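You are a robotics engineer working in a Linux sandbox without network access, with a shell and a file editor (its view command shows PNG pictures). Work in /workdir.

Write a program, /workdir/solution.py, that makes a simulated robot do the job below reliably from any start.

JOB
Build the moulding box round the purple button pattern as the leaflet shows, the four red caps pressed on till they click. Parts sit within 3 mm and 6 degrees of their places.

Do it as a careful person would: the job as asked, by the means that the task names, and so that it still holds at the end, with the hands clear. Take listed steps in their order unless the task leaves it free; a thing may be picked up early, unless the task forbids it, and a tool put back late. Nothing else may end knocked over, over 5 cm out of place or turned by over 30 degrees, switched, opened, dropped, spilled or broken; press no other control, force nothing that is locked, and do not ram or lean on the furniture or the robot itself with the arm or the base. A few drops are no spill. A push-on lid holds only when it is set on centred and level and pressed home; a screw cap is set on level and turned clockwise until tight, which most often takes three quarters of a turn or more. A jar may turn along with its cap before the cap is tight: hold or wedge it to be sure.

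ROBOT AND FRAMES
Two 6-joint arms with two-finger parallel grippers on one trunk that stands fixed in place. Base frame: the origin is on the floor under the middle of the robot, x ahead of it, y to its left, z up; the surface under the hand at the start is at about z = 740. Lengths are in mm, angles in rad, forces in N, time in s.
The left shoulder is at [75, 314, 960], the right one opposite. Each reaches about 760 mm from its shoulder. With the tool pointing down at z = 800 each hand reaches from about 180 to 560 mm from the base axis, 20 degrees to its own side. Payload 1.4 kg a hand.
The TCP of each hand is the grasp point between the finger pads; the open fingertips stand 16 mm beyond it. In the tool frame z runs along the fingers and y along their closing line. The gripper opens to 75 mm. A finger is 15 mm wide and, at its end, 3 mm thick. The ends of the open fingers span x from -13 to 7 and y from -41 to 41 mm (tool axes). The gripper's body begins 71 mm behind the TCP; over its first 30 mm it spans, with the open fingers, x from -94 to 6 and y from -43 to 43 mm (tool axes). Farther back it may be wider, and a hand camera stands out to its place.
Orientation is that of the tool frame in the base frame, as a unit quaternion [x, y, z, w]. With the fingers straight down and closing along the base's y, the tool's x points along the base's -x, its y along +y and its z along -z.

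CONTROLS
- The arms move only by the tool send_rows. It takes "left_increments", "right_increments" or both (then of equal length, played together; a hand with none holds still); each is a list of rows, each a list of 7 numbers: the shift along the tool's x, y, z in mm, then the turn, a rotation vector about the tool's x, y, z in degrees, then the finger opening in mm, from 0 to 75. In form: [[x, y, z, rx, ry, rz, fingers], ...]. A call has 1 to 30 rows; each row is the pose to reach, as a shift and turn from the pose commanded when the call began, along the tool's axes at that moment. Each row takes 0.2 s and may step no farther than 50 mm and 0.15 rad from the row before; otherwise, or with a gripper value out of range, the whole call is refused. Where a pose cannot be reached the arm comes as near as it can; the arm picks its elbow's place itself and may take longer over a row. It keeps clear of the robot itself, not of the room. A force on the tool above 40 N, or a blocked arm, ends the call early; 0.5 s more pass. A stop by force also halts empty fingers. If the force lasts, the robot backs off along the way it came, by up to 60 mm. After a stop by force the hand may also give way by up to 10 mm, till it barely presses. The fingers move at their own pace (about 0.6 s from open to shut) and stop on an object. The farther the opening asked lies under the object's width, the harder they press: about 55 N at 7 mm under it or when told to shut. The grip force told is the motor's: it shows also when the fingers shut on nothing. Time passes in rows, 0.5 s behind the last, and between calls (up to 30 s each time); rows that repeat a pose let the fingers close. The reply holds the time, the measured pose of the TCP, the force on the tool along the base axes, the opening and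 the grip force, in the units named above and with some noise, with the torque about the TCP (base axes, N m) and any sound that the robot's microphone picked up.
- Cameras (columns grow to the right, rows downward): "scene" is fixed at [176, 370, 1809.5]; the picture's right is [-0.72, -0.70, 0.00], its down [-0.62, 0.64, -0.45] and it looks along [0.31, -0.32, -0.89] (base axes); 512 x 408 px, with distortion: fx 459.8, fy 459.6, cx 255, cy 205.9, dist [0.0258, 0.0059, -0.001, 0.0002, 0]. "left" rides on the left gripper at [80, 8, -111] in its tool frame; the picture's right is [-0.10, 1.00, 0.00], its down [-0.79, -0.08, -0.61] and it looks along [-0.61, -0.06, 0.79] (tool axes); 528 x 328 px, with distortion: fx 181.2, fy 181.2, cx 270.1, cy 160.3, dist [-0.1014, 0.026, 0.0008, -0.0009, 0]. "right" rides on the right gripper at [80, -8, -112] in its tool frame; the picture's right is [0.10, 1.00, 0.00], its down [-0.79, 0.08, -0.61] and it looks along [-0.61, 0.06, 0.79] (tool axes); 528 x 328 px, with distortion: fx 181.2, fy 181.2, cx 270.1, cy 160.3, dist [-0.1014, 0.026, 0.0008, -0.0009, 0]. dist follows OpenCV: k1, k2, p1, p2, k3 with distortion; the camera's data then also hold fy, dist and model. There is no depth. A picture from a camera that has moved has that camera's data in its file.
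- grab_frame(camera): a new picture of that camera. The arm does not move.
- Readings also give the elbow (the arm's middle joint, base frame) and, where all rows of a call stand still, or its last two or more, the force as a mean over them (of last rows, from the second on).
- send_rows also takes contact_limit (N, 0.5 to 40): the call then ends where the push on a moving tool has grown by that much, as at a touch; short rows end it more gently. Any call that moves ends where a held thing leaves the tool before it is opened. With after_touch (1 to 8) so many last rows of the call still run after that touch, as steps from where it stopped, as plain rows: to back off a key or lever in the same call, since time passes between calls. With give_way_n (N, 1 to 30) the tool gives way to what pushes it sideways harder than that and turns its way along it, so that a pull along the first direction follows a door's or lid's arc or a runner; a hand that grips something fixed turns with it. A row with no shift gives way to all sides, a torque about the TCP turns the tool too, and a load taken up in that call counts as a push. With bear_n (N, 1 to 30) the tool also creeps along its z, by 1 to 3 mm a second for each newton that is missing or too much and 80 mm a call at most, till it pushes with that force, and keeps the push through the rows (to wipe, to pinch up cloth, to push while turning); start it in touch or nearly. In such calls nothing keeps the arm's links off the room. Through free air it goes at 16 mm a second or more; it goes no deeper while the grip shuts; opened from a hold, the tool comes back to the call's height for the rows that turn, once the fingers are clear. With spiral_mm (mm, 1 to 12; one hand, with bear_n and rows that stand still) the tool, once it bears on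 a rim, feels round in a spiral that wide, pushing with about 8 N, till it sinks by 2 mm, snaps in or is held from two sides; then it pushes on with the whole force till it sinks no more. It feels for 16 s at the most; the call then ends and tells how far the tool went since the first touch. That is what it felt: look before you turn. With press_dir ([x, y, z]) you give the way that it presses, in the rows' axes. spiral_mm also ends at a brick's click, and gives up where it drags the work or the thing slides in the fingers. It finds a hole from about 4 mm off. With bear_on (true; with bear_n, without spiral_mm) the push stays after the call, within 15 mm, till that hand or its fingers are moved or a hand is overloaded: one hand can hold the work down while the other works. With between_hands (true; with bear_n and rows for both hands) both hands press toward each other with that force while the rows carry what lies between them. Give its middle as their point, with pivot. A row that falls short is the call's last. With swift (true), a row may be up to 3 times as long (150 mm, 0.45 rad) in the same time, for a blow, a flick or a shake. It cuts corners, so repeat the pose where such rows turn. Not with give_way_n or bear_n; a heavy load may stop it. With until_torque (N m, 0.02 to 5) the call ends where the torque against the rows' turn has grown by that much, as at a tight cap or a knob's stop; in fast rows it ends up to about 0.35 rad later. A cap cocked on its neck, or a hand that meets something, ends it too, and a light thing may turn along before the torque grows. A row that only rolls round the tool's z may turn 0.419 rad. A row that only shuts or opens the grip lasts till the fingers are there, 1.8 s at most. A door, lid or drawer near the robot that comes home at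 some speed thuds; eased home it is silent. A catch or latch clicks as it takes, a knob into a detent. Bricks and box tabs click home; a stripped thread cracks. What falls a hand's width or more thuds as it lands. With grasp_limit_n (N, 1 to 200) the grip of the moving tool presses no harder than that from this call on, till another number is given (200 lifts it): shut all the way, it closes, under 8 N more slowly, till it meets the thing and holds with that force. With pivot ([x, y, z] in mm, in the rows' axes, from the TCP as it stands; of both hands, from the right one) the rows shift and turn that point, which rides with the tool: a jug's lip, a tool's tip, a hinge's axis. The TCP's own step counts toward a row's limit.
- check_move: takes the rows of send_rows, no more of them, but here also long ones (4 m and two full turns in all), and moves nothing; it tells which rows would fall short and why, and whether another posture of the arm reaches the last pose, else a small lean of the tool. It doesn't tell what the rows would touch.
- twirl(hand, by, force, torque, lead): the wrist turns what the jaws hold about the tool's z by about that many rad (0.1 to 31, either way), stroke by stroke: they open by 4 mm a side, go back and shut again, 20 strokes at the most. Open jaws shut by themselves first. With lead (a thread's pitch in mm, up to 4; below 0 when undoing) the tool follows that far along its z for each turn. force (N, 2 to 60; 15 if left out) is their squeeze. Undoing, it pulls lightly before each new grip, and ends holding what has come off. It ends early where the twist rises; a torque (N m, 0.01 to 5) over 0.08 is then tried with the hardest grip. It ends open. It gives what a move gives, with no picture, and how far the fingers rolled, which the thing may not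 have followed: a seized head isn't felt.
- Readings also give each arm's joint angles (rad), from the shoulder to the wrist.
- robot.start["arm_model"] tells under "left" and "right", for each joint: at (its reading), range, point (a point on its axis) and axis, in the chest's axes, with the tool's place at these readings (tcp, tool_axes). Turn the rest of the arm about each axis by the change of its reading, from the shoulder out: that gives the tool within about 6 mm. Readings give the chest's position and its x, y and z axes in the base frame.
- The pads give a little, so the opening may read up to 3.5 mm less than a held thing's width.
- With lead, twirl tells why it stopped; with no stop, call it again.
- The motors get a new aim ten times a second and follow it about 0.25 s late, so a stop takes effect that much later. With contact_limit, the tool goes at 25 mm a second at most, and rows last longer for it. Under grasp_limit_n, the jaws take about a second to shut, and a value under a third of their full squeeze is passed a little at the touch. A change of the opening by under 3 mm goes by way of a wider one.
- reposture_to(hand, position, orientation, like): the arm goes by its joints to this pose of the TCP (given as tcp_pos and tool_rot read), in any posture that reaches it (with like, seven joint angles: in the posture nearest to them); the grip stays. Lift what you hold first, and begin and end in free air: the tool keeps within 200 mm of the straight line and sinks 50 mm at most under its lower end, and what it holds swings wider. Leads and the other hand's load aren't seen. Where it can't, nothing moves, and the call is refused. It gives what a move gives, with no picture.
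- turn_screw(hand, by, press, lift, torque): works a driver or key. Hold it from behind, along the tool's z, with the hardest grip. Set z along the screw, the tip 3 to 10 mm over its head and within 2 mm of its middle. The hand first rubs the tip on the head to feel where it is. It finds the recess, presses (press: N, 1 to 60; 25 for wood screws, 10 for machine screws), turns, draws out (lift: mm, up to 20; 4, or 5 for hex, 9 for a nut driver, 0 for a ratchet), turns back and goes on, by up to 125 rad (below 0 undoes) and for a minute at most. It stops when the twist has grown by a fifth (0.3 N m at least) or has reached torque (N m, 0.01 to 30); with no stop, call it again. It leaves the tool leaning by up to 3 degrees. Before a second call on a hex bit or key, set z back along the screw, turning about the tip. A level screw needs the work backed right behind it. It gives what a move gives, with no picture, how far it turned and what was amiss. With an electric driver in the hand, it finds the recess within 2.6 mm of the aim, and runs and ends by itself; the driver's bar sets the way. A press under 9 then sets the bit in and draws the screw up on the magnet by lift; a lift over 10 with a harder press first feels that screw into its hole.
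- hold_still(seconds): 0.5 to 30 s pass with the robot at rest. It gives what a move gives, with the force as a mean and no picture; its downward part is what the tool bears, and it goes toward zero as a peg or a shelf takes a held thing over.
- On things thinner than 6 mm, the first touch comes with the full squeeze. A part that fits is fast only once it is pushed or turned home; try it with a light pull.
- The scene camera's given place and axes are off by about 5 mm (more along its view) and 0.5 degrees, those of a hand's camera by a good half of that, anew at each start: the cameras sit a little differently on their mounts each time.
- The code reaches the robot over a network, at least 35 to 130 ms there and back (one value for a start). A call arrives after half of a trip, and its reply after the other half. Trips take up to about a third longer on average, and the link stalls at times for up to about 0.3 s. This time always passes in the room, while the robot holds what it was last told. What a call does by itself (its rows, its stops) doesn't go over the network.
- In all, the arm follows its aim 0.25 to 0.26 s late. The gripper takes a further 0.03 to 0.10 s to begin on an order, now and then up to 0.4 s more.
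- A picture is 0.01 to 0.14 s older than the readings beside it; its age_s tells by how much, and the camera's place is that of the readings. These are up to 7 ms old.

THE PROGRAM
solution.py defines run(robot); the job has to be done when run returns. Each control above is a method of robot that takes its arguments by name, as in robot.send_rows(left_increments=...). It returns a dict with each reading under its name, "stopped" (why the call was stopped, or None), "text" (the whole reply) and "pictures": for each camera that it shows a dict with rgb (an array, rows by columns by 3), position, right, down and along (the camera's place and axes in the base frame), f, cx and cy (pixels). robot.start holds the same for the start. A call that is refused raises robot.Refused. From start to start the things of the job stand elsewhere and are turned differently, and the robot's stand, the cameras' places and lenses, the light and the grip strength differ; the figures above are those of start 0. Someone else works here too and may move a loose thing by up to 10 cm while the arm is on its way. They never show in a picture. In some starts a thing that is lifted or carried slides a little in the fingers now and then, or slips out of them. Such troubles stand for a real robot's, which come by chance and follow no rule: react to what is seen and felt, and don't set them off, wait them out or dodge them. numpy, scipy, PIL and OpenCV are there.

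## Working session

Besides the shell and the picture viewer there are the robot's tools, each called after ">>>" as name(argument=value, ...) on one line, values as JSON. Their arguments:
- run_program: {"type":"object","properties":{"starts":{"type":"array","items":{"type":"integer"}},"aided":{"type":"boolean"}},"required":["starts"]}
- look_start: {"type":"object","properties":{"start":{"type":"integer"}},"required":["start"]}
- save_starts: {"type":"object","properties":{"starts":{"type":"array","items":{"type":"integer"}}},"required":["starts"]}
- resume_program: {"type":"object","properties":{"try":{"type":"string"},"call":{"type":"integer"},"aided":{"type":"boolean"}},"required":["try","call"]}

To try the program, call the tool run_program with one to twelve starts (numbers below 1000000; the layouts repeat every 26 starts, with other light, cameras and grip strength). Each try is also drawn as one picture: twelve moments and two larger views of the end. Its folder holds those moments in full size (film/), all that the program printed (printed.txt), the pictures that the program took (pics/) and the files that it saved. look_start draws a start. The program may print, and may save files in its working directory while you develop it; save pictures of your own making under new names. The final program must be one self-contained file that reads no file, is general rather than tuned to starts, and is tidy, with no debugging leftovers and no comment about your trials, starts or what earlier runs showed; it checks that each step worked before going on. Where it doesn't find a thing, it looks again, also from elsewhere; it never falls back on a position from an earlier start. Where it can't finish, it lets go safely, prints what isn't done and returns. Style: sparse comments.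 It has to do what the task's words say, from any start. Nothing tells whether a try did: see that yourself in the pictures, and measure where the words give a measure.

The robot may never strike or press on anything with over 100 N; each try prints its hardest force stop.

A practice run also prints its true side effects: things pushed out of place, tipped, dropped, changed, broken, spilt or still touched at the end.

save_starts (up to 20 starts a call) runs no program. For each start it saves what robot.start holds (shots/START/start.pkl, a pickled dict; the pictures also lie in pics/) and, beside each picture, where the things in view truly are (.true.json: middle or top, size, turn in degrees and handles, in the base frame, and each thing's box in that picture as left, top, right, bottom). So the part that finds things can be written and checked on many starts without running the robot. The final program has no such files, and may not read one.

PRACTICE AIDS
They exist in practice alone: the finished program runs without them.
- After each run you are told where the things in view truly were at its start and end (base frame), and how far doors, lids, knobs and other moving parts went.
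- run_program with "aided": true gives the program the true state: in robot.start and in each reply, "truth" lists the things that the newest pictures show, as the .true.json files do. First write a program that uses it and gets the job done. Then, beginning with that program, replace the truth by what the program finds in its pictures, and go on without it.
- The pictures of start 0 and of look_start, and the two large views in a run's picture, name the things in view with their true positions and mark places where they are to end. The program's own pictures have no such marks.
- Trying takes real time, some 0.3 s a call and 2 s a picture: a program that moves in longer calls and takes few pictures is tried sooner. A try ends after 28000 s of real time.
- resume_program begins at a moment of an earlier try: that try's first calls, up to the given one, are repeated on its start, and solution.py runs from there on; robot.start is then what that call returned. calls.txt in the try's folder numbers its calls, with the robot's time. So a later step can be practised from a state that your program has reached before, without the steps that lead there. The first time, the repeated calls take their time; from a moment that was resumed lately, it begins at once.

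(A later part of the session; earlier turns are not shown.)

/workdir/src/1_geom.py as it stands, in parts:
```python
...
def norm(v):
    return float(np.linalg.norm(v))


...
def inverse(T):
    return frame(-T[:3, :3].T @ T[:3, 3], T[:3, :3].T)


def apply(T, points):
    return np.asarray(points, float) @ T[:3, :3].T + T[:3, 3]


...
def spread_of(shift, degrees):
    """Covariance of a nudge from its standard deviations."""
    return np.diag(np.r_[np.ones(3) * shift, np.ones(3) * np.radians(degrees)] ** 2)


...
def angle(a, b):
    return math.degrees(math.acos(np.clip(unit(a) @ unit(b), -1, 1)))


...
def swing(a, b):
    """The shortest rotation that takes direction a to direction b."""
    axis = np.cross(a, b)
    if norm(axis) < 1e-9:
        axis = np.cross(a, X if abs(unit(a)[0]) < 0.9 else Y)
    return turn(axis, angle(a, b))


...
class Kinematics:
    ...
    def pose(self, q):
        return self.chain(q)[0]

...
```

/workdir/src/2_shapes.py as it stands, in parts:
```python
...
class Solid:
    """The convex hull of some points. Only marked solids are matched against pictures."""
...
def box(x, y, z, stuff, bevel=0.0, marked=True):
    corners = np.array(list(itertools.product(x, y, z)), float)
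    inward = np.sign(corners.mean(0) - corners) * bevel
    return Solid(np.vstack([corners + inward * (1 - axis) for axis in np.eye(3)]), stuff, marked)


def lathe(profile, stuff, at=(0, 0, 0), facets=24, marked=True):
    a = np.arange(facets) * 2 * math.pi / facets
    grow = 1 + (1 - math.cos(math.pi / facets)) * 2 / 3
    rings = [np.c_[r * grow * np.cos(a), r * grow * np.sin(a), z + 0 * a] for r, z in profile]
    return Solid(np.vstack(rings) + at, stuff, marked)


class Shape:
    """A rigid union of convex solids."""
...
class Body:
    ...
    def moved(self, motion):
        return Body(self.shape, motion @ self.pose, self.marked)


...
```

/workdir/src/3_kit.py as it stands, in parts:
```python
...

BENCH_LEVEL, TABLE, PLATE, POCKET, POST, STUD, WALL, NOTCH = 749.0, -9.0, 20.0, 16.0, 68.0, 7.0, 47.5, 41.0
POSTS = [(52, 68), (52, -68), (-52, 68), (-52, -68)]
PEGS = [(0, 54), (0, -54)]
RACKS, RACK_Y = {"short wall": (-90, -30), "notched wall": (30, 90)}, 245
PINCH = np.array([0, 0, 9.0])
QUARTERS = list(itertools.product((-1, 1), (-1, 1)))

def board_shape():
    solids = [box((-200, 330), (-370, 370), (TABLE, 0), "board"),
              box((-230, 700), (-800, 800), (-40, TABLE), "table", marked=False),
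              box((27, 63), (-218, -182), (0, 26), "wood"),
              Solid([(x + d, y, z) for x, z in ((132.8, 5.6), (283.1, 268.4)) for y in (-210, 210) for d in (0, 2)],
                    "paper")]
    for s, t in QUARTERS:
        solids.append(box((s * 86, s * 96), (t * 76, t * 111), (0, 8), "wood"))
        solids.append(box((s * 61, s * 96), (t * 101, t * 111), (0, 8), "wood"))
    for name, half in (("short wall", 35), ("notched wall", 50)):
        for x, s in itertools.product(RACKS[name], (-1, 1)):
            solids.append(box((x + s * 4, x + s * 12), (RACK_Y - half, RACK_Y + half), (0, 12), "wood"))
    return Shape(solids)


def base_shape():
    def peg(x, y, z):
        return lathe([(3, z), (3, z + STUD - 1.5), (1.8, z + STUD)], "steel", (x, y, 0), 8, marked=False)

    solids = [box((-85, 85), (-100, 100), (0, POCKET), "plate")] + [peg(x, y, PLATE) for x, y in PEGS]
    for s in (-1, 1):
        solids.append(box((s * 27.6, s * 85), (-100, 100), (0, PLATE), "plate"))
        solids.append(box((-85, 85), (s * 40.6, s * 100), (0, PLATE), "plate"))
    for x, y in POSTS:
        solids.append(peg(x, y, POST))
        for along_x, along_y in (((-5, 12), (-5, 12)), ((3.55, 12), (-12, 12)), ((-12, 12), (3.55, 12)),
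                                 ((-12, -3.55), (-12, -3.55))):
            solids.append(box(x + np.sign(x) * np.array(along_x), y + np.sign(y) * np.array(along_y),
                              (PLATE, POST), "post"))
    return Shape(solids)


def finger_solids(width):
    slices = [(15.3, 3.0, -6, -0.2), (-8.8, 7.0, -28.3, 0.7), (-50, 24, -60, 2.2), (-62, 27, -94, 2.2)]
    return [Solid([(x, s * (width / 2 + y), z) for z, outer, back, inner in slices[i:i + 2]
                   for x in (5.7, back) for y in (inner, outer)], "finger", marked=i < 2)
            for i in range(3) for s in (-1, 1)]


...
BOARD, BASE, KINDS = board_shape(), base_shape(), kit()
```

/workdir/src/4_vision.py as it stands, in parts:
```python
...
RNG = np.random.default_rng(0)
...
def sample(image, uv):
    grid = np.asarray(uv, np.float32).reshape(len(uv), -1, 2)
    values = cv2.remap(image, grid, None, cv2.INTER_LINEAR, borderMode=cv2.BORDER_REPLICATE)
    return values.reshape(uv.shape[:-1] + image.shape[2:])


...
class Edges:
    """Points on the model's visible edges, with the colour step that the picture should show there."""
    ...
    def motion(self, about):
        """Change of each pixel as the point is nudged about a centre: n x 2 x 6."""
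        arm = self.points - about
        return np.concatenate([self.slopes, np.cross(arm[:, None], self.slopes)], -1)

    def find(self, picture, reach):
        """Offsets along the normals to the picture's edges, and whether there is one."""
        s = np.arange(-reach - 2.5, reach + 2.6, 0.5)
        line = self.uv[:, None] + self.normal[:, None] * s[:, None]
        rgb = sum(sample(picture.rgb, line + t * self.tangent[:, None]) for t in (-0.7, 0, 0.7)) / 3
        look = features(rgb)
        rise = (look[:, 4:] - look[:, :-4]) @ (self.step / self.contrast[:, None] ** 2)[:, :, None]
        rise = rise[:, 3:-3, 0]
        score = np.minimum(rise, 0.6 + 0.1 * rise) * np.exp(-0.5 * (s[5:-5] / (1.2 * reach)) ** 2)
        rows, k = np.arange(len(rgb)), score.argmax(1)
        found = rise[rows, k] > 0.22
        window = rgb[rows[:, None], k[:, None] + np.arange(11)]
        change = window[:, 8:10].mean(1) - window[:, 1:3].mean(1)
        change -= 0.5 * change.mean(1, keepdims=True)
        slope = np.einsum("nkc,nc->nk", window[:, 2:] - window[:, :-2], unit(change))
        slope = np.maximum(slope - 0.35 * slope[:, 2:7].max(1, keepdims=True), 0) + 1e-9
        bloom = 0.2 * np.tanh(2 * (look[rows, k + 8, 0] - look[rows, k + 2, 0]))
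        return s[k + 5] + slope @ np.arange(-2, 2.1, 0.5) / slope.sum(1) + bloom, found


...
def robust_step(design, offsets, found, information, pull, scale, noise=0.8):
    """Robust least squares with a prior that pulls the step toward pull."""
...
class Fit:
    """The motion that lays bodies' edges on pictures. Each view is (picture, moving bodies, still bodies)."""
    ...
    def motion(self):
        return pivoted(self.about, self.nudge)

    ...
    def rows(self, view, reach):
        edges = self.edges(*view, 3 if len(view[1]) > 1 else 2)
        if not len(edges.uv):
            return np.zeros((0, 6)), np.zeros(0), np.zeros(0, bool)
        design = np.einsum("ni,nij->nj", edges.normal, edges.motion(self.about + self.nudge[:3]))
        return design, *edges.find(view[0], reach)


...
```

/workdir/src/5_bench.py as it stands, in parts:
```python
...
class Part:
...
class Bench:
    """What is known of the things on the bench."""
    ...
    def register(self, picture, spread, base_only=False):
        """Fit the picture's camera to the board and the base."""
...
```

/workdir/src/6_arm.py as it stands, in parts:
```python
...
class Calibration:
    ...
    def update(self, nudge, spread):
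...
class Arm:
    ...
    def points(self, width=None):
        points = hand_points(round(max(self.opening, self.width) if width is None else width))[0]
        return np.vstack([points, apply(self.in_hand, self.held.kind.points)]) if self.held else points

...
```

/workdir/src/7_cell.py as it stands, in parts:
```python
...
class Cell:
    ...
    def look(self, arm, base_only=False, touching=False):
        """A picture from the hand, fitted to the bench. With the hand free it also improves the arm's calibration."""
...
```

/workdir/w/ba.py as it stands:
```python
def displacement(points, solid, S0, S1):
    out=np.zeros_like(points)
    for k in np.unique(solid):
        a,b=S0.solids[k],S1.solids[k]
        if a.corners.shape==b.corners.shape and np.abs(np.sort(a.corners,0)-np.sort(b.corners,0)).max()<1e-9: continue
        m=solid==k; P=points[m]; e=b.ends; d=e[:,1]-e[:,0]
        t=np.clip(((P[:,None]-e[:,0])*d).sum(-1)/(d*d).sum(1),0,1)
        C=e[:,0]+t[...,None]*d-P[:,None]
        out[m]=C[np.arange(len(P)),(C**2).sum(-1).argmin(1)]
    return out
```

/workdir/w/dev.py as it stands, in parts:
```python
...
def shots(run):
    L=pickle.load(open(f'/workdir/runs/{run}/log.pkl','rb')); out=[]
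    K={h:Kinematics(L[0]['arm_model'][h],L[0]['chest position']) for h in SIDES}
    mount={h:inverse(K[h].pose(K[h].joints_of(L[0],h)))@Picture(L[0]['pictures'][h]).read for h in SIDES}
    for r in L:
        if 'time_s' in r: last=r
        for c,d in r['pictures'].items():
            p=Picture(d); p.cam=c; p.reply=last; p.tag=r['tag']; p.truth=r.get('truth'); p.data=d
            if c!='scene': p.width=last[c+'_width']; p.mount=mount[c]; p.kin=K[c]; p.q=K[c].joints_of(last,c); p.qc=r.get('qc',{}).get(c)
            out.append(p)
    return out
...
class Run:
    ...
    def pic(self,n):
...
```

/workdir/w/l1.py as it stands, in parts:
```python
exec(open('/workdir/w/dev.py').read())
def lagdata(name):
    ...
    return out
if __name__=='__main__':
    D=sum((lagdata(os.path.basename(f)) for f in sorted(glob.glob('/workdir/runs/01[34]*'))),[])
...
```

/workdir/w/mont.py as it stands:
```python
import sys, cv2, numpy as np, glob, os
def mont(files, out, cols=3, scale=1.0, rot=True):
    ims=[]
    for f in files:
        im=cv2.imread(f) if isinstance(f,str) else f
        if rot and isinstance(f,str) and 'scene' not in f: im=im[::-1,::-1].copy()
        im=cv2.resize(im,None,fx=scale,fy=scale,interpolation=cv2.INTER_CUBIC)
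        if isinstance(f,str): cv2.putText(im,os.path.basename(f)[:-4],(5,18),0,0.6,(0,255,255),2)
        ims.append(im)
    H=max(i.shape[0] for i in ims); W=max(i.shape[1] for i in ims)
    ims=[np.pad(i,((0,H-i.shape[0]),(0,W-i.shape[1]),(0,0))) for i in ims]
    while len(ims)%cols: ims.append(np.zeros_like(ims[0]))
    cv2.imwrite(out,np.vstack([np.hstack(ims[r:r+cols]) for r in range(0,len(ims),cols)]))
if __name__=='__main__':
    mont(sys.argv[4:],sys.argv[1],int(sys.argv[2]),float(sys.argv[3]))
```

View /workdir/w/a.png

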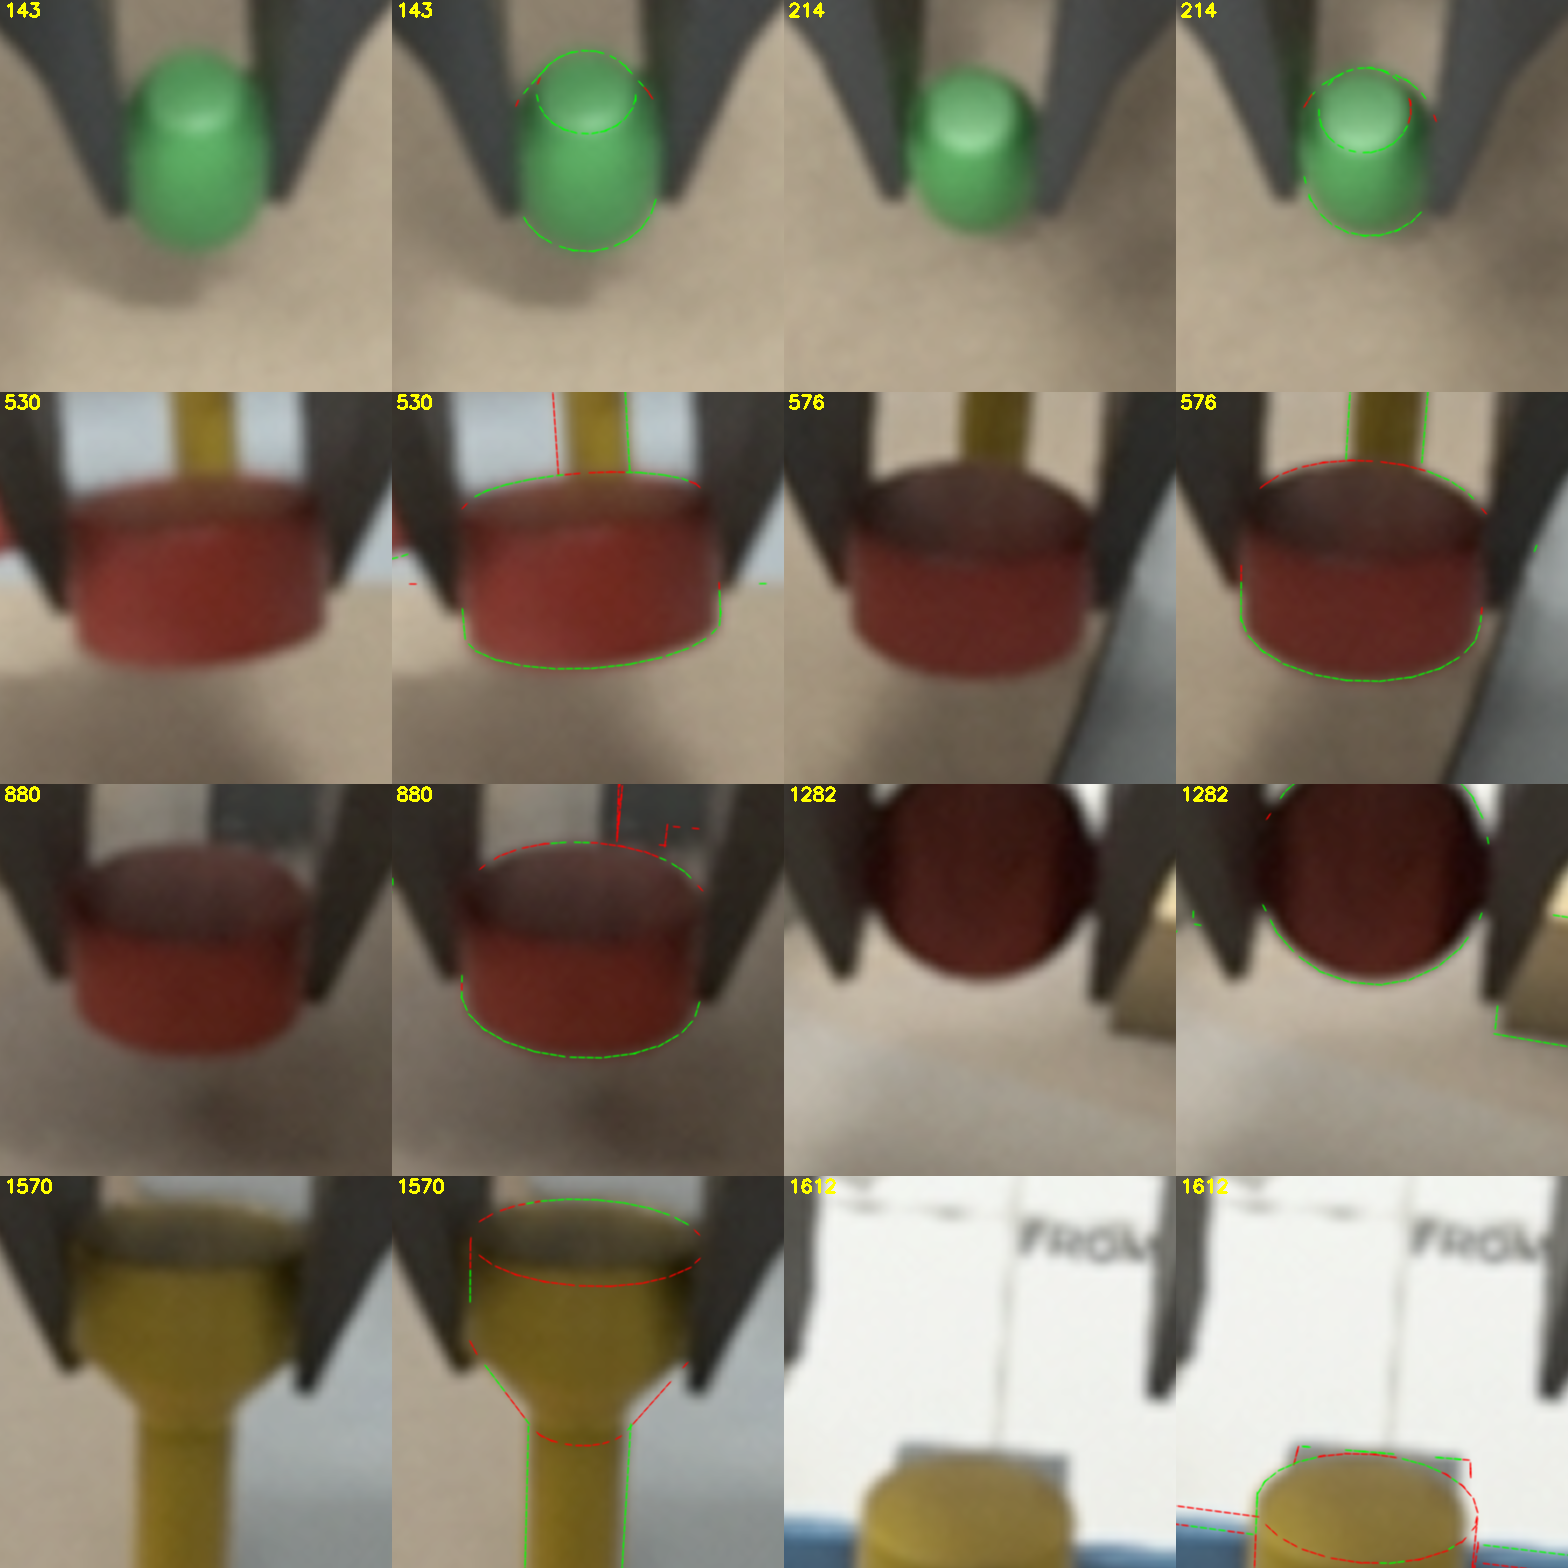

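```bash
cd /workdir; cat > w/dims.py <<'EOF'
exec(open('/workdir/w/dev.py').read()); exec(open('/workdir/w/ba.py').read())
MAKE={
 'pattern':(dict(L=40,W=27,H=15.5,b=0.6),lambda p:[box((-p.L,p.L),(-p.W,p.W),(0,p.H),'purple',p.b)]+KINDS['pattern'].shape.solids[1:]),
 'cone':(dict(r=8,h=13,r1=5,H=20,b=0.5),lambda p:[lathe([(p.r-p.b,0),(p.r,p.b),(p.r,p.h),(p.r1,p.H)],'green')]),
 'cap':(dict(r=14,H=14,b=1.3,b0=0.5),lambda p:[lathe([(p.r-p.b0,0),(p.r,p.b0),(p.r,p.H-p.b),(p.r-p.b,p.H)],'red')]),
 'short wall':(dict(L=46.5,T=3,H=47.5),lambda p:[box((-p.L,p.L),(-p.T,p.T),(0,p.H),'blue')]),
 'notched wall':(dict(L=62.5,T=3,H=47.5,N=41,w=16),lambda p:[box((-p.L,p.L),(-p.T,p.T),(0,p.N),'blue')]+[box((s*p.w,s*p.L),(-p.T,p.T),(0,p.H),'blue') for s in (-1,1)]),
 'bridge':(dict(L=66,W=15,u=4,H=21,i=57,r=7),lambda p:[box((-p.L,p.L),(-p.W,p.W),(p.u,p.H),'grey')]+[box((s*p.i,s*p.L),(-p.W,p.W),(0,p.H),'grey') for s in (-1,1)]+[lathe([(p.r,p.u-.1),(p.r,p.H+.1)],'hole',facets=16)]),
 'pin':(dict(r=6,r0=5,h0=2,h1=51,R=13,h2=58,H=71,b=1.3),lambda p:[lathe([(p.r0,0),(p.r,p.h0),(p.r,p.h1+2)],'yellow',facets=16),lathe([(p.r-.05,p.h1),(p.R,p.h2),(p.R,p.H-p.b),(p.R-p.b,p.H)],'yellow')]),
}
class P_: pass
def shape(name,v):
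    p=P_(); p.__dict__.update(v); return Shape(MAKE[name][1](p))
def observations(runs,name,limit=60):
    out=[]
    for r in runs:
        last=None
        for n,k in r.kept.items():
            if not k['side']: continue
            eye=k['pose'][:3,3]
            if k['held'] and k['held'][0]==name: out.append((r,n,None,'held'))
            for i,(nm,T,seated) in enumerate([x for x in k['parts'] if x[1] is not None]):
                if nm!=name: continue
                c=apply(T,KINDS[nm].middle)
                if norm(c-eye)<260 and angle(c-eye,k['pose'][:3,2])<45 and T[2,2]>0.999: out.append((r,n,i,'seated' if seated else 'board' if abs(T[2,3])<0.7 else 'other'))
    by={t:[o for o in out if o[3]==t] for t in ('held','seated','board')}
    return {t:[v[i] for i in RNG.permutation(len(v))[:limit]] for t,v in by.items()}
def solve(runs,name,rounds=3):
    v=dict(MAKE[name][0]); obs=observations(runs,name); keys=list(v); v0=np.array([v[k] for k in keys],float)
    pics={(id(o[0]),o[1]):o[0].pic(o[1]) for t in obs for o in obs[t]}
    for it in range(rounds):
        S=shape(name,v); Ss=[shape(name,{**v,k:v[k]+0.05}) for k in keys]
        H=np.eye(len(keys))/1.0**2; g=H@(v0-np.array([v[k] for k in keys])); qs={t:[] for t in obs}; zs=[]
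        for t in obs:
          for r,n,i,_ in obs[t]:
            p=pics[id(r),n]; others=[Body(BOARD),Body(BASE)]+[Body(b.shape,b.pose) for j,b in enumerate(p.parts) if j!=i]+p.robot
            if t=='held': T=p.held.pose; sp=spread_of(1,1.5)
            else:
                T=p.parts[i].pose.copy(); others+=[Body(p.held.shape,p.held.pose)] if p.held else []
                T[:3,:3]=swing(T[:3,2],Z)@T[:3,:3]
                if t=='board': T[2,3]=0
                sp=spread_of((2,2,0.2 if t=='board' else 1.5),(0.7,0.7,3) if 'wall' in name or t=='seated' else (0.15,0.15,3))
            c=apply(T,KINDS[name].middle); f=Fit([(p,[Body(S,T,True)],others)],c,sp,(3,2))
            if f.quality<0.6 or f.count<30: continue
            qs[t].append(f.quality); T=f.motion@T
            if t=='seated': zs.append(T[:3,3])
            E=Edges(p,[Body(S,T,True)]+others,2); off,ok=E.find(p,2)
            A=np.einsum('ni,nij->nj',E.normal,E.motion(c)); loc=apply(inverse(T),E.points); ns=np.einsum('ni,nij->nj',E.normal,E.slopes)
            B=np.array([(ns*(displacement(loc,E.solid,S,S1)@T[:3,:3].T)).sum(1)/0.05 for S1 in Ss]).T
            w=ok/(1+(off/0.8)**2)**2/0.8**2*min(1,80/len(off)); I=np.linalg.inv(sp)
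            Haa=A.T@(A*w[:,None])+I; Hab=A.T@(B*w[:,None]); ga=A.T@(w*off)-I@f.nudge
            H+=B.T@(B*w[:,None])-Hab.T@np.linalg.solve(Haa,Hab); g+=B.T@(w*off)-Hab.T@np.linalg.solve(Haa,ga)
        d=np.linalg.solve(H,g)
        for k,x in zip(keys,d): v[k]=max(v[k]+x,0.05)
        print(name,{k:round(float(x),2) for k,x in v.items()},'sd',np.sqrt(np.linalg.inv(H).diagonal()),{t:(len(q),round(float(np.mean(q or [0])),2)) for t,q in qs.items()},'seat z',np.percentile(np.array(zs)[:,2],[20,50,80]) if zs else '',flush=True)
if __name__=='__main__':
    runs=[Run(os.path.basename(f)) for f in sorted(glob.glob('/workdir/runs/'+sys.argv[1]))]
    for name in sys.argv[2:]: solve(runs,name)
EOF
(python3 w/dims.py '01[34]*' pattern cone cap pin > w/o1 2>&1 &  python3 w/dims.py '01[34]*' 'short wall' 'notched wall' bridge > w/o2 2>&1; wait); cat w/o1 w/o2
```

```text
pattern {'L': 39.97, 'W': 26.99, 'H': 16.03, 'b': 0.72} sd [0.05 0.03 0.1  0.08] {'held': (60, 0.86), 'seated': (53, 0.97), 'board': (18, 0.98)} seat z [15.23 15.6  16.21]
pattern {'L': 40.0, 'W': 27.0, 'H': 16.12, 'b': 0.79} sd [0.05 0.03 0.1  0.08] {'held': (60, 0.87), 'seated': (53, 0.98), 'board': (18, 0.99)} seat z [14.95 15.28 16.  ]
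pattern {'L': 40.02, 'W': 27.01, 'H': 16.2, 'b': 0.88} sd [0.05 0.03 0.09 0.08] {'held': (60, 0.87), 'seated': (53, 0.98), 'board': (18, 0.99)} seat z [14.92 15.23 15.81]
cone {'r': 7.87, 'h': 12.95, 'r1': 5.03, 'H': 19.92, 'b': 0.29} sd [0.02 0.11 0.01 0.07 0.09] {'held': (57, 0.87), 'seated': (42, 0.95), 'board': (54, 0.98)} seat z [18.58 18.91 19.55]
cone {'r': 7.85, 'h': 12.8, 'r1': 5.04, 'H': 19.84, 'b': 0.16} sd [0.02 0.11 0.01 0.07 0.09] {'held': (57, 0.88), 'seated': (42, 0.96), 'board': (54, 0.98)} seat z [18.76 19.   19.62]
cone {'r': 7.85, 'h': 12.72, 'r1': 5.05, 'H': 19.82, 'b': 0.13} sd [0.02 0.11 0.01 0.07 0.09] {'held': (56, 0.89), 'seated': (42, 0.96), 'board': (54, 0.98)} seat z [18.79 19.05 19.76]
cap {'r': 13.84, 'H': 13.98, 'b': 1.12, 'b0': 0.05} sd [0.02 0.09 0.1  0.1 ] {'held': (51, 0.89), 'seated': (56, 0.98), 'board': (56, 0.97)} seat z [67.11 67.62 67.88]
cap {'r': 13.79, 'H': 13.93, 'b': 1.05, 'b0': 0.05} sd [0.02 0.09 0.09 0.11] {'held': (50, 0.89), 'seated': (56, 0.98), 'board': (56, 0.98)} seat z [67.25 67.76 67.94]
cap {'r': 13.78, 'H': 13.89, 'b': 1.01, 'b0': 0.05} sd [0.02 0.09 0.1  0.11] {'held': (50, 0.89), 'seated': (56, 0.98), 'board': (56, 0.98)} seat z [67.48 67.87 68.22]
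pin {'r': 5.74, 'r0': 3.96, 'h0': 2.89, 'h1': 50.74, 'R': 12.74, 'h2': 58.36, 'H': 71.53, 'b': 0.84} sd [0.02 0.18 0.35 0.17 0.05 0.15 0.16 0.23] {'held': (9, 0.83), 'seated': (0, 0.0), 'board': (32, 0.94)} seat z 
pin {'r': 5.69, 'r0': 3.75, 'h0': 3.07, 'h1': 50.68, 'R': 12.69, 'h2': 58.43, 'H': 71.57, 'b': 0.61} sd [0.02 0.18 0.26 0.15 0.05 0.15 0.15 0.22] {'held': (9, 0.83), 'seated': (0, 0.0), 'board': (32, 0.94)} seat z 
pin {'r': 5.68, 'r0': 3.68, 'h0': 3.12, 'h1': 50.65, 'R': 12.68, 'h2': 58.47, 'H': 71.58, 'b': 0.52} sd [0.02 0.18 0.25 0.15 0.04 0.15 0.14 0.21] {'held': (9, 0.81), 'seated': (0, 0.0), 'board': (32, 0.94)} seat z 
short wall {'L': 46.24, 'T': 2.86, 'H': 47.15} sd [0.1  0.01 0.07] {'held': (58, 0.77), 'seated': (52, 0.93), 'board': (50, 0.95)} seat z [16.03 18.52 19.16]
short wall {'L': 46.19, 'T': 2.79, 'H': 46.98} sd [0.09 0.01 0.06] {'held': (59, 0.77), 'seated': (50, 0.95), 'board': (50, 0.96)} seat z [17.21 18.71 19.43]
short wall {'L': 46.19, 'T': 2.76, 'H': 46.9} sd [0.08 0.01 0.06] {'held': (59, 0.76), 'seated': (47, 0.96), 'board': (50, 0.96)} seat z [17.82 18.95 19.57]
notched wall {'L': 62.58, 'T': 2.87, 'H': 47.13, 'N': 40.57, 'w': 16.02} sd [0.12 0.01 0.06 0.09 0.07] {'held': (55, 0.78), 'seated': (46, 0.91), 'board': (33, 0.85)} seat z [18.87 19.35 19.67]
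notched wall {'L': 62.56, 'T': 2.81, 'H': 47.04, 'N': 40.45, 'w': 16.02} sd [0.12 0.01 0.06 0.09 0.08] {'held': (55, 0.78), 'seated': (47, 0.91), 'board': (33, 0.85)} seat z [19.12 19.65 19.84]
notched wall {'L': 62.58, 'T': 2.77, 'H': 47.01, 'N': 40.41, 'w': 16.01} sd [0.12 0.01 0.06 0.09 0.08] {'held': (55, 0.78), 'seated': (47, 0.91), 'board': (33, 0.86)} seat z [19.61 19.85 20.03]
bridge {'L': 66.21, 'W': 15.04, 'u': 3.81, 'H': 20.48, 'i': 57.09, 'r': 6.68} sd [0.14 0.03 0.58 0.09 0.26 0.09] {'held': (9, 0.87), 'seated': (9, 0.95), 'board': (5, 0.87)} seat z [54.9  55.57 55.83]
bridge {'L': 66.28, 'W': 15.06, 'u': 3.92, 'H': 20.4, 'i': 57.12, 'r': 6.62} sd [0.13 0.03 0.55 0.07 0.27 0.08] {'held': (9, 0.89), 'seated': (9, 0.95), 'board': (5, 0.9)} seat z [55.11 55.66 55.75]
bridge {'L': 66.29, 'W': 15.06, 'u': 3.95, 'H': 20.38, 'i': 57.12, 'r': 6.6} sd [0.13 0.03 0.59 0.07 0.26 0.08] {'held': (9, 0.88), 'seated': (9, 0.95), 'board': (5, 0.9)} seat z [55.07 55.6  55.68]
```

```bash
cd /workdir; cat > w/dims2.py <<'EOF'
exec(open('/workdir/w/dims.py').read().split("if __name__")[0])
def mk(p):
    def peg(x, y, z): return lathe([(3, z), (3, z + STUD - 1.5), (1.8, z + STUD)], "steel", (x, y, 0), 8, marked=False)
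    solids = [box((-p.X, p.X), (-p.Y, p.Y), (0, p.pocket), "plate")] + [peg(x, y, PLATE) for x, y in PEGS]
    for s in (-1, 1):
        solids.append(box((s * p.px, s * p.X), (-p.Y, p.Y), (0, p.plate), "plate"))
        solids.append(box((-p.X, p.X), (s * p.py, s * p.Y), (0, p.plate), "plate"))
    for x, y in POSTS:
        solids.append(peg(x, y, POST))
        for ax, ay in (((-p.d, p.o), (-p.d, p.o)), ((p.s, p.o), (-p.i, p.o)), ((-p.i, p.o), (p.s, p.o)), ((-p.i, -p.s), (-p.i, -p.s))):
            solids.append(box(x + np.sign(x) * np.array(ax), y + np.sign(y) * np.array(ay), (p.plate, p.post), "post"))
    return Shape(solids)
def mb(p):
    solids = [box((p.b0, p.b1), (-p.bw, p.bw), (p.tb, 0), "board"), box((-230, 700), (-800, 800), (-40, p.tb), "table", marked=False),
              box((p.k0, p.k1), (p.k2, p.k3), (0, p.kh), "wood"),
              Solid([(x + d, y, z) for x, z in ((p.l0, p.lz), (283.1, 268.4)) for y in (-p.lw, p.lw) for d in (0, 2)], "paper")]
    for s, t in QUARTERS:
        solids.append(box((s * p.g0, s * p.g1), (t * p.g4, t * p.g3), (0, p.gh), "wood"))
        solids.append(box((s * p.g5, s * p.g1), (t * p.g2, t * p.g3), (0, p.gh), "wood"))
    for name, half in (("short wall", p.r2), ("notched wall", p.r3)):
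        for x, s in itertools.product(RACKS[name], (-1, 1)):
            solids.append(box((x + s * p.r0, x + s * p.r1), (RACK_Y - half, RACK_Y + half), (0, p.rh), "wood"))
    return Shape(solids)
v=dict(X=85,Y=100,pocket=16,plate=20,px=27.6,py=40.6,d=5,o=12,s=3.55,i=12,post=68,b0=-200,b1=330,bw=370,tb=-9,k0=27,k1=63,k2=-218,k3=-182,kh=26,l0=132.8,lz=5.6,lw=210,g0=86,g1=96,g2=101,g3=111,g4=76,g5=61,gh=8,r0=4,r1=12,r2=35,r3=50,rh=12)
def both(v):
    p=P_(); p.__dict__.update(v); return mb(p),mk(p)
runs=[Run(os.path.basename(f)) for f in sorted(glob.glob('/workdir/runs/'+sys.argv[1]))]
pics=[]
for r in runs:
    last=None
    for n,k in r.kept.items():
        if k['side'] and (last is None or norm(k['pose'][:3,3]-last)>20): pics.append(r.pic(n)); last=k['pose'][:3,3]
pics=[pics[i] for i in RNG.permutation(len(pics))[:110]]; print(len(pics))
keys=list(v); v0=np.array([v[k] for k in keys],float); bl=np.zeros(3)
for it in range(3):
    S=both(v); Ss=[both({**v,k:v[k]+0.05}) for k in keys]; n=len(keys)
    H=np.diag(np.r_[np.ones(n),np.ones(3)*0.1]); g=H@np.r_[v0-np.array([v[k] for k in keys]),0,0,0]; Q=[]
    for p in pics:
        bodies=[Body(S[0],marked=True),Body(S[1],marked=True)]+[Body(b.shape,b.pose) for b in p.parts]+p.robot+([Body(p.held.shape,p.held.pose)] if p.held else [])
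        E=Edges(p,bodies,3); off,ok=E.find(p,2.5); c=p.pose[:3,3]
        f=[sample(p.features,E.uv+E.normal*(off[:,None]+s))[:,0] for s in (-2,2)]; dl=f[1]-f[0]
        A=np.einsum('ni,nij->nj',E.normal,E.motion(c)); A=np.c_[A,np.einsum('ni,nij->nj',E.normal,E.motion(np.zeros(3)))[:,[0,1,5]]*(E.body==1)[:,None]]
        ns=np.einsum('ni,nij->nj',E.normal,E.slopes); B=np.zeros((len(off),n+3))
        for j,S1 in enumerate(Ss):
            for b in (0,1):
                m=E.body==b
                if m.any() and (j<11)==(b==1): B[m,j]=(ns[m]*displacement(E.points[m],E.solid[m],S[b],S1[b])).sum(1)/0.05
        B[:,n]=np.tanh(2*dl); B[:,n+1]=dl*(len(sys.argv)>2); off=off-B[:,n:]@bl
        I=np.diag(np.r_[1/spread_of(2,0.5).diagonal(),1/0.5**2,1/0.5**2,1/0.004**2])
        step,_,rest=robust_step(A,off,ok,I,np.zeros(9),0.8); Q.append(np.mean(ok&(np.abs(rest)<0.5)))
        w=ok/(1+(rest/0.8)**2)**2/0.8**2*min(1,300/len(off))
        Haa=A.T@(A*w[:,None])+I; Hab=A.T@(B*w[:,None]); ga=A.T@(w*off)
        H+=B.T@(B*w[:,None])-Hab.T@np.linalg.solve(Haa,Hab); g+=B.T@(w*off)-Hab.T@np.linalg.solve(Haa,ga)
    d=np.linalg.solve(H,g); bl+=d[n:]
    for k,x in zip(keys,d): v[k]+=x
    print({k:round(float(x),2) for k,x in v.items()},'bloom',bl,'Q',np.mean(Q),flush=True)
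print(np.sqrt(np.linalg.inv(H).diagonal()))
EOF
(python3 w/dims2.py '01[34]*' > w/o1 2>&1 &  python3 w/dims2.py '01[34]*' lin > w/o2 2>&1; wait); cat w/o1 w/o2
```

```text
110
{'X': 84.89, 'Y': 99.92, 'pocket': 16.05, 'plate': 20.0, 'px': 27.73, 'py': 40.74, 'd': 4.96, 'o': 11.9, 's': 3.51, 'i': 11.89, 'post': 67.96, 'b0': -199.72, 'b1': 329.25, 'bw': 369.45, 'tb': -8.79, 'k0': 27.09, 'k1': 62.91, 'k2': -217.96, 'k3': -182.15, 'kh': 25.88, 'l0': 132.39, 'lz': 6.11, 'lw': 209.81, 'g0': 85.94, 'g1': 95.57, 'g2': 100.77, 'g3': 110.53, 'g4': 75.86, 'g5': 60.87, 'gh': 7.87, 'r0': 3.76, 'r1': 11.5, 'r2': 34.83, 'r3': 49.9, 'rh': 11.83} bloom [ 0.2 -0.3  0. ] Q 0.7850221277785518
{'X': 84.85, 'Y': 99.88, 'pocket': 16.04, 'plate': 20.01, 'px': 27.82, 'py': 40.78, 'd': 4.93, 'o': 11.88, 's': 3.51, 'i': 11.86, 'post': 67.94, 'b0': -199.63, 'b1': 329.08, 'bw': 369.27, 'tb': -8.6, 'k0': 27.08, 'k1': 62.87, 'k2': -217.91, 'k3': -182.15, 'kh': 25.87, 'l0': 132.26, 'lz': 6.24, 'lw': 209.7, 'g0': 85.92, 'g1': 95.46, 'g2': 100.75, 'g3': 110.39, 'g4': 75.84, 'g5': 60.85, 'gh': 7.84, 'r0': 3.72, 'r1': 11.37, 'r2': 34.81, 'r3': 49.9, 'rh': 11.77} bloom [ 0.23 -0.35  0.  ] Q 0.8554297792946821
{'X': 84.84, 'Y': 99.87, 'pocket': 16.03, 'plate': 20.02, 'px': 27.86, 'py': 40.81, 'd': 4.92, 'o': 11.87, 's': 3.5, 'i': 11.85, 'post': 67.93, 'b0': -199.6, 'b1': 329.03, 'bw': 369.23, 'tb': -8.54, 'k0': 27.09, 'k1': 62.87, 'k2': -217.89, 'k3': -182.13, 'kh': 25.87, 'l0': 132.23, 'lz': 6.26, 'lw': 209.66, 'g0': 85.91, 'g1': 95.44, 'g2': 100.75, 'g3': 110.35, 'g4': 75.83, 'g5': 60.84, 'gh': 7.84, 'r0': 3.71, 'r1': 11.33, 'r2': 34.8, 'r3': 49.91, 'rh': 11.75} bloom [ 0.23 -0.35  0.  ] Q 0.8602233890695307
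[0.03 0.04 0.98 0.05 0.08 0.09 0.05 0.02 0.02 0.02 0.05 0.08 0.37 0.12 0.12 0.1  0.13 0.1  0.09 0.07 0.1  0.11 0.08 0.08 0.05 0.09 0.06 0.08 0.08 0.05 0.03 0.02 0.06 0.07 0.04 0.03 0.03 3.16]
```

```bash
cd /workdir; cat > w/sub.py <<'EOF'
def sub(f, a, b, n=1):
    f='/workdir/src/'+f if '/' not in f else f
    s=open(f).read(); assert s.count(a)>=1, (f,a); open(f,'w').write(s.replace(a,b,n))
def between(f, a, b, new):
    f='/workdir/src/'+f if '/' not in f else f
    s=open(f).read(); i=s.index(a); j=s.index(b,i) if b else len(s); open(f,'w').write(s[:i]+new+s[j:])
EOF
python3 - <<'EOF'
exec(open('/workdir/w/sub.py').read())
sub('4_vision.py','bloom = 0.2 * np.tanh(2 * (look[rows, k + 8, 0] - look[rows, k + 2, 0]))','bloom = 0.35 * np.clip(look[rows, k + 9, 0] - look[rows, k + 1, 0], -1.6, 1.6)')
sub('3_kit.py','749.0, -9.0, 20.0, 16.0, 68.0, 7.0, 47.5, 41.0','748.5, -8.5, 20.0, 16.0, 68.0, 7.0, 47.2, 40.5')
between('3_kit.py','def board_shape','def finger_solids','''def board_shape():
    solids = [box((-199.6, 329.1), (-369.3, 369.3), (TABLE, 0), "board"),
              box((-230, 700), (-800, 800), (-40, TABLE), "table", marked=False),
              box((27.1, 62.9), (-217.9, -182.1), (0, 25.9), "wood"),
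              Solid([(x + d, y, z) for x, z in ((132.2, 6.2), (283.1, 268.4)) for y in (-209.7, 209.7) for d in (0, 2)],
                    "paper")]
    for s, t in QUARTERS:
        solids.append(box((s * 85.9, s * 95.4), (t * 75.8, t * 110.4), (0, 7.85), "wood"))
        solids.append(box((s * 60.8, s * 95.4), (t * 100.8, t * 110.4), (0, 7.85), "wood"))
    for name, half in (("short wall", 34.8), ("notched wall", 49.9)):
        for x, s in itertools.product(RACKS[name], (-1, 1)):
            solids.append(box((x + s * 3.7, x + s * 11.3), (RACK_Y - half, RACK_Y + half), (0, 11.8), "wood"))
    return Shape(solids)


def base_shape():
    def peg(x, y, z):
        return lathe([(3, z), (3, z + STUD - 1.5), (1.8, z + STUD)], "steel", (x, y, 0), 8, marked=False)

    long, wide, half, slot = 99.87, 84.85, 11.87, 3.5
    solids = [box((-wide, wide), (-long, long), (0, POCKET), "plate")] + [peg(x, y, PLATE) for x, y in PEGS]
    for s in (-1, 1):
        solids.append(box((s * 27.8, s * wide), (-long, long), (0, PLATE), "plate"))
        solids.append(box((-wide, wide), (s * 40.8, s * long), (0, PLATE), "plate"))
    for x, y in POSTS:
        solids.append(peg(x, y, POST))
        for along_x, along_y in (((-4.9, half),) * 2, ((slot, half), (-half, half)), ((-half, half), (slot, half)),
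                                 ((-half, -slot),) * 2):
            solids.append(box(x + np.sign(x) * np.array(along_x), y + np.sign(y) * np.array(along_y),
                              (PLATE, POST), "post"))
    return Shape(solids)


''')
sub('/workdir/w/dims.py',"""(dict(L=46.5,T=3,H=47.5),lambda p:[box((-p.L,p.L),(-p.T,p.T),(0,p.H),'blue')])""","""(dict(L=46.5,T=3,H=47.5,b=0.5),lambda p:[box((-p.L,p.L),(-p.T,p.T),(0,p.H),'blue',p.b)])""")
sub('/workdir/w/dims.py',"""(dict(L=62.5,T=3,H=47.5,N=41,w=16),lambda p:[box((-p.L,p.L),(-p.T,p.T),(0,p.N),'blue')]+[box((s*p.w,s*p.L),(-p.T,p.T),(0,p.H),'blue')""","""(dict(L=62.5,T=3,H=47.5,N=41,w=16,b=0.5),lambda p:[box((-p.L,p.L),(-p.T,p.T),(0,p.N),'blue',p.b)]+[box((s*p.w,s*p.L),(-p.T,p.T),(0,p.H),'blue',p.b)""")
sub('/workdir/w/dims.py',"    for it in range(rounds):\n        S=","""    for p in pics.values():
        B=Bench(); B.parts=[Part(KINDS[n],b.pose) for n,b in zip(p.names,p.parts)]; rob=p.robot; p.robot=rob+([Body(p.held.shape,p.held.pose)] if p.held else [])
        M=inverse(B.register(p,spread_of(0.7,0.2)).motion); p.pose=M@p.pose; p.robot=[b.moved(M) for b in rob]
        if p.held: p.held=p.held.moved(M)
    for it in range(rounds):\n        S=""")
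sub('/workdir/w/dims.py',"limit=60","limit=45")
EOF
free -g; python3 w/dims.py '01[34]*' pattern cone cap pin 'short wall' 'notched wall' bridge | awk 'NR%3==0'
```

```text
               total        used        free      shared  buff/cache   available
Mem:               3           0           3           0           0           3
Swap:              0           0           0
pattern {'L': 39.93, 'W': 26.94, 'H': 16.02, 'b': 0.69} sd [0.05 0.03 0.1  0.09] {'held': (45, 0.85), 'seated': (42, 0.97), 'board': (18, 0.99)} seat z [14.92 15.3  15.96]
cone {'r': 7.87, 'h': 12.59, 'r1': 5.04, 'H': 19.75, 'b': 0.05} sd [0.02 0.13 0.02 0.08 0.11] {'held': (42, 0.87), 'seated': (29, 0.96), 'board': (45, 0.98)} seat z [18.87 19.13 19.66]
cap {'r': 13.79, 'H': 13.89, 'b': 1.01, 'b0': 0.05} sd [0.02 0.11 0.12 0.13] {'held': (35, 0.88), 'seated': (41, 0.98), 'board': (41, 0.97)} seat z [67.5 67.8 68. ]
pin {'r': 5.75, 'r0': 3.95, 'h0': 3.06, 'h1': 50.48, 'R': 12.69, 'h2': 58.22, 'H': 71.47, 'b': 0.69} sd [0.02 0.18 0.26 0.15 0.04 0.15 0.14 0.21] {'held': (9, 0.82), 'seated': (0, 0.0), 'board': (32, 0.94)} seat z 
short wall {'L': 46.4, 'T': 2.87, 'H': 47.69, 'b': 0.93} sd [0.1  0.02 0.1  0.08] {'held': (45, 0.82), 'seated': (24, 0.95), 'board': (36, 0.97)} seat z [19.23 19.47 19.55]
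notched wall {'L': 62.64, 'T': 2.84, 'H': 47.39, 'N': 40.88, 'w': 15.7, 'b': 0.6} sd [0.12 0.02 0.06 0.11 0.09 0.05] {'held': (44, 0.81), 'seated': (37, 0.93), 'board': (33, 0.88)} seat z [19.26 19.87 20.37]
bridge {'L': 66.2, 'W': 15.03, 'u': 3.96, 'H': 20.34, 'i': 57.07, 'r': 6.79} sd [0.14 0.03 0.52 0.07 0.28 0.08] {'held': (9, 0.88), 'seated': (9, 0.94), 'board': (5, 0.9)} seat z [55.65 55.67 55.83]
```

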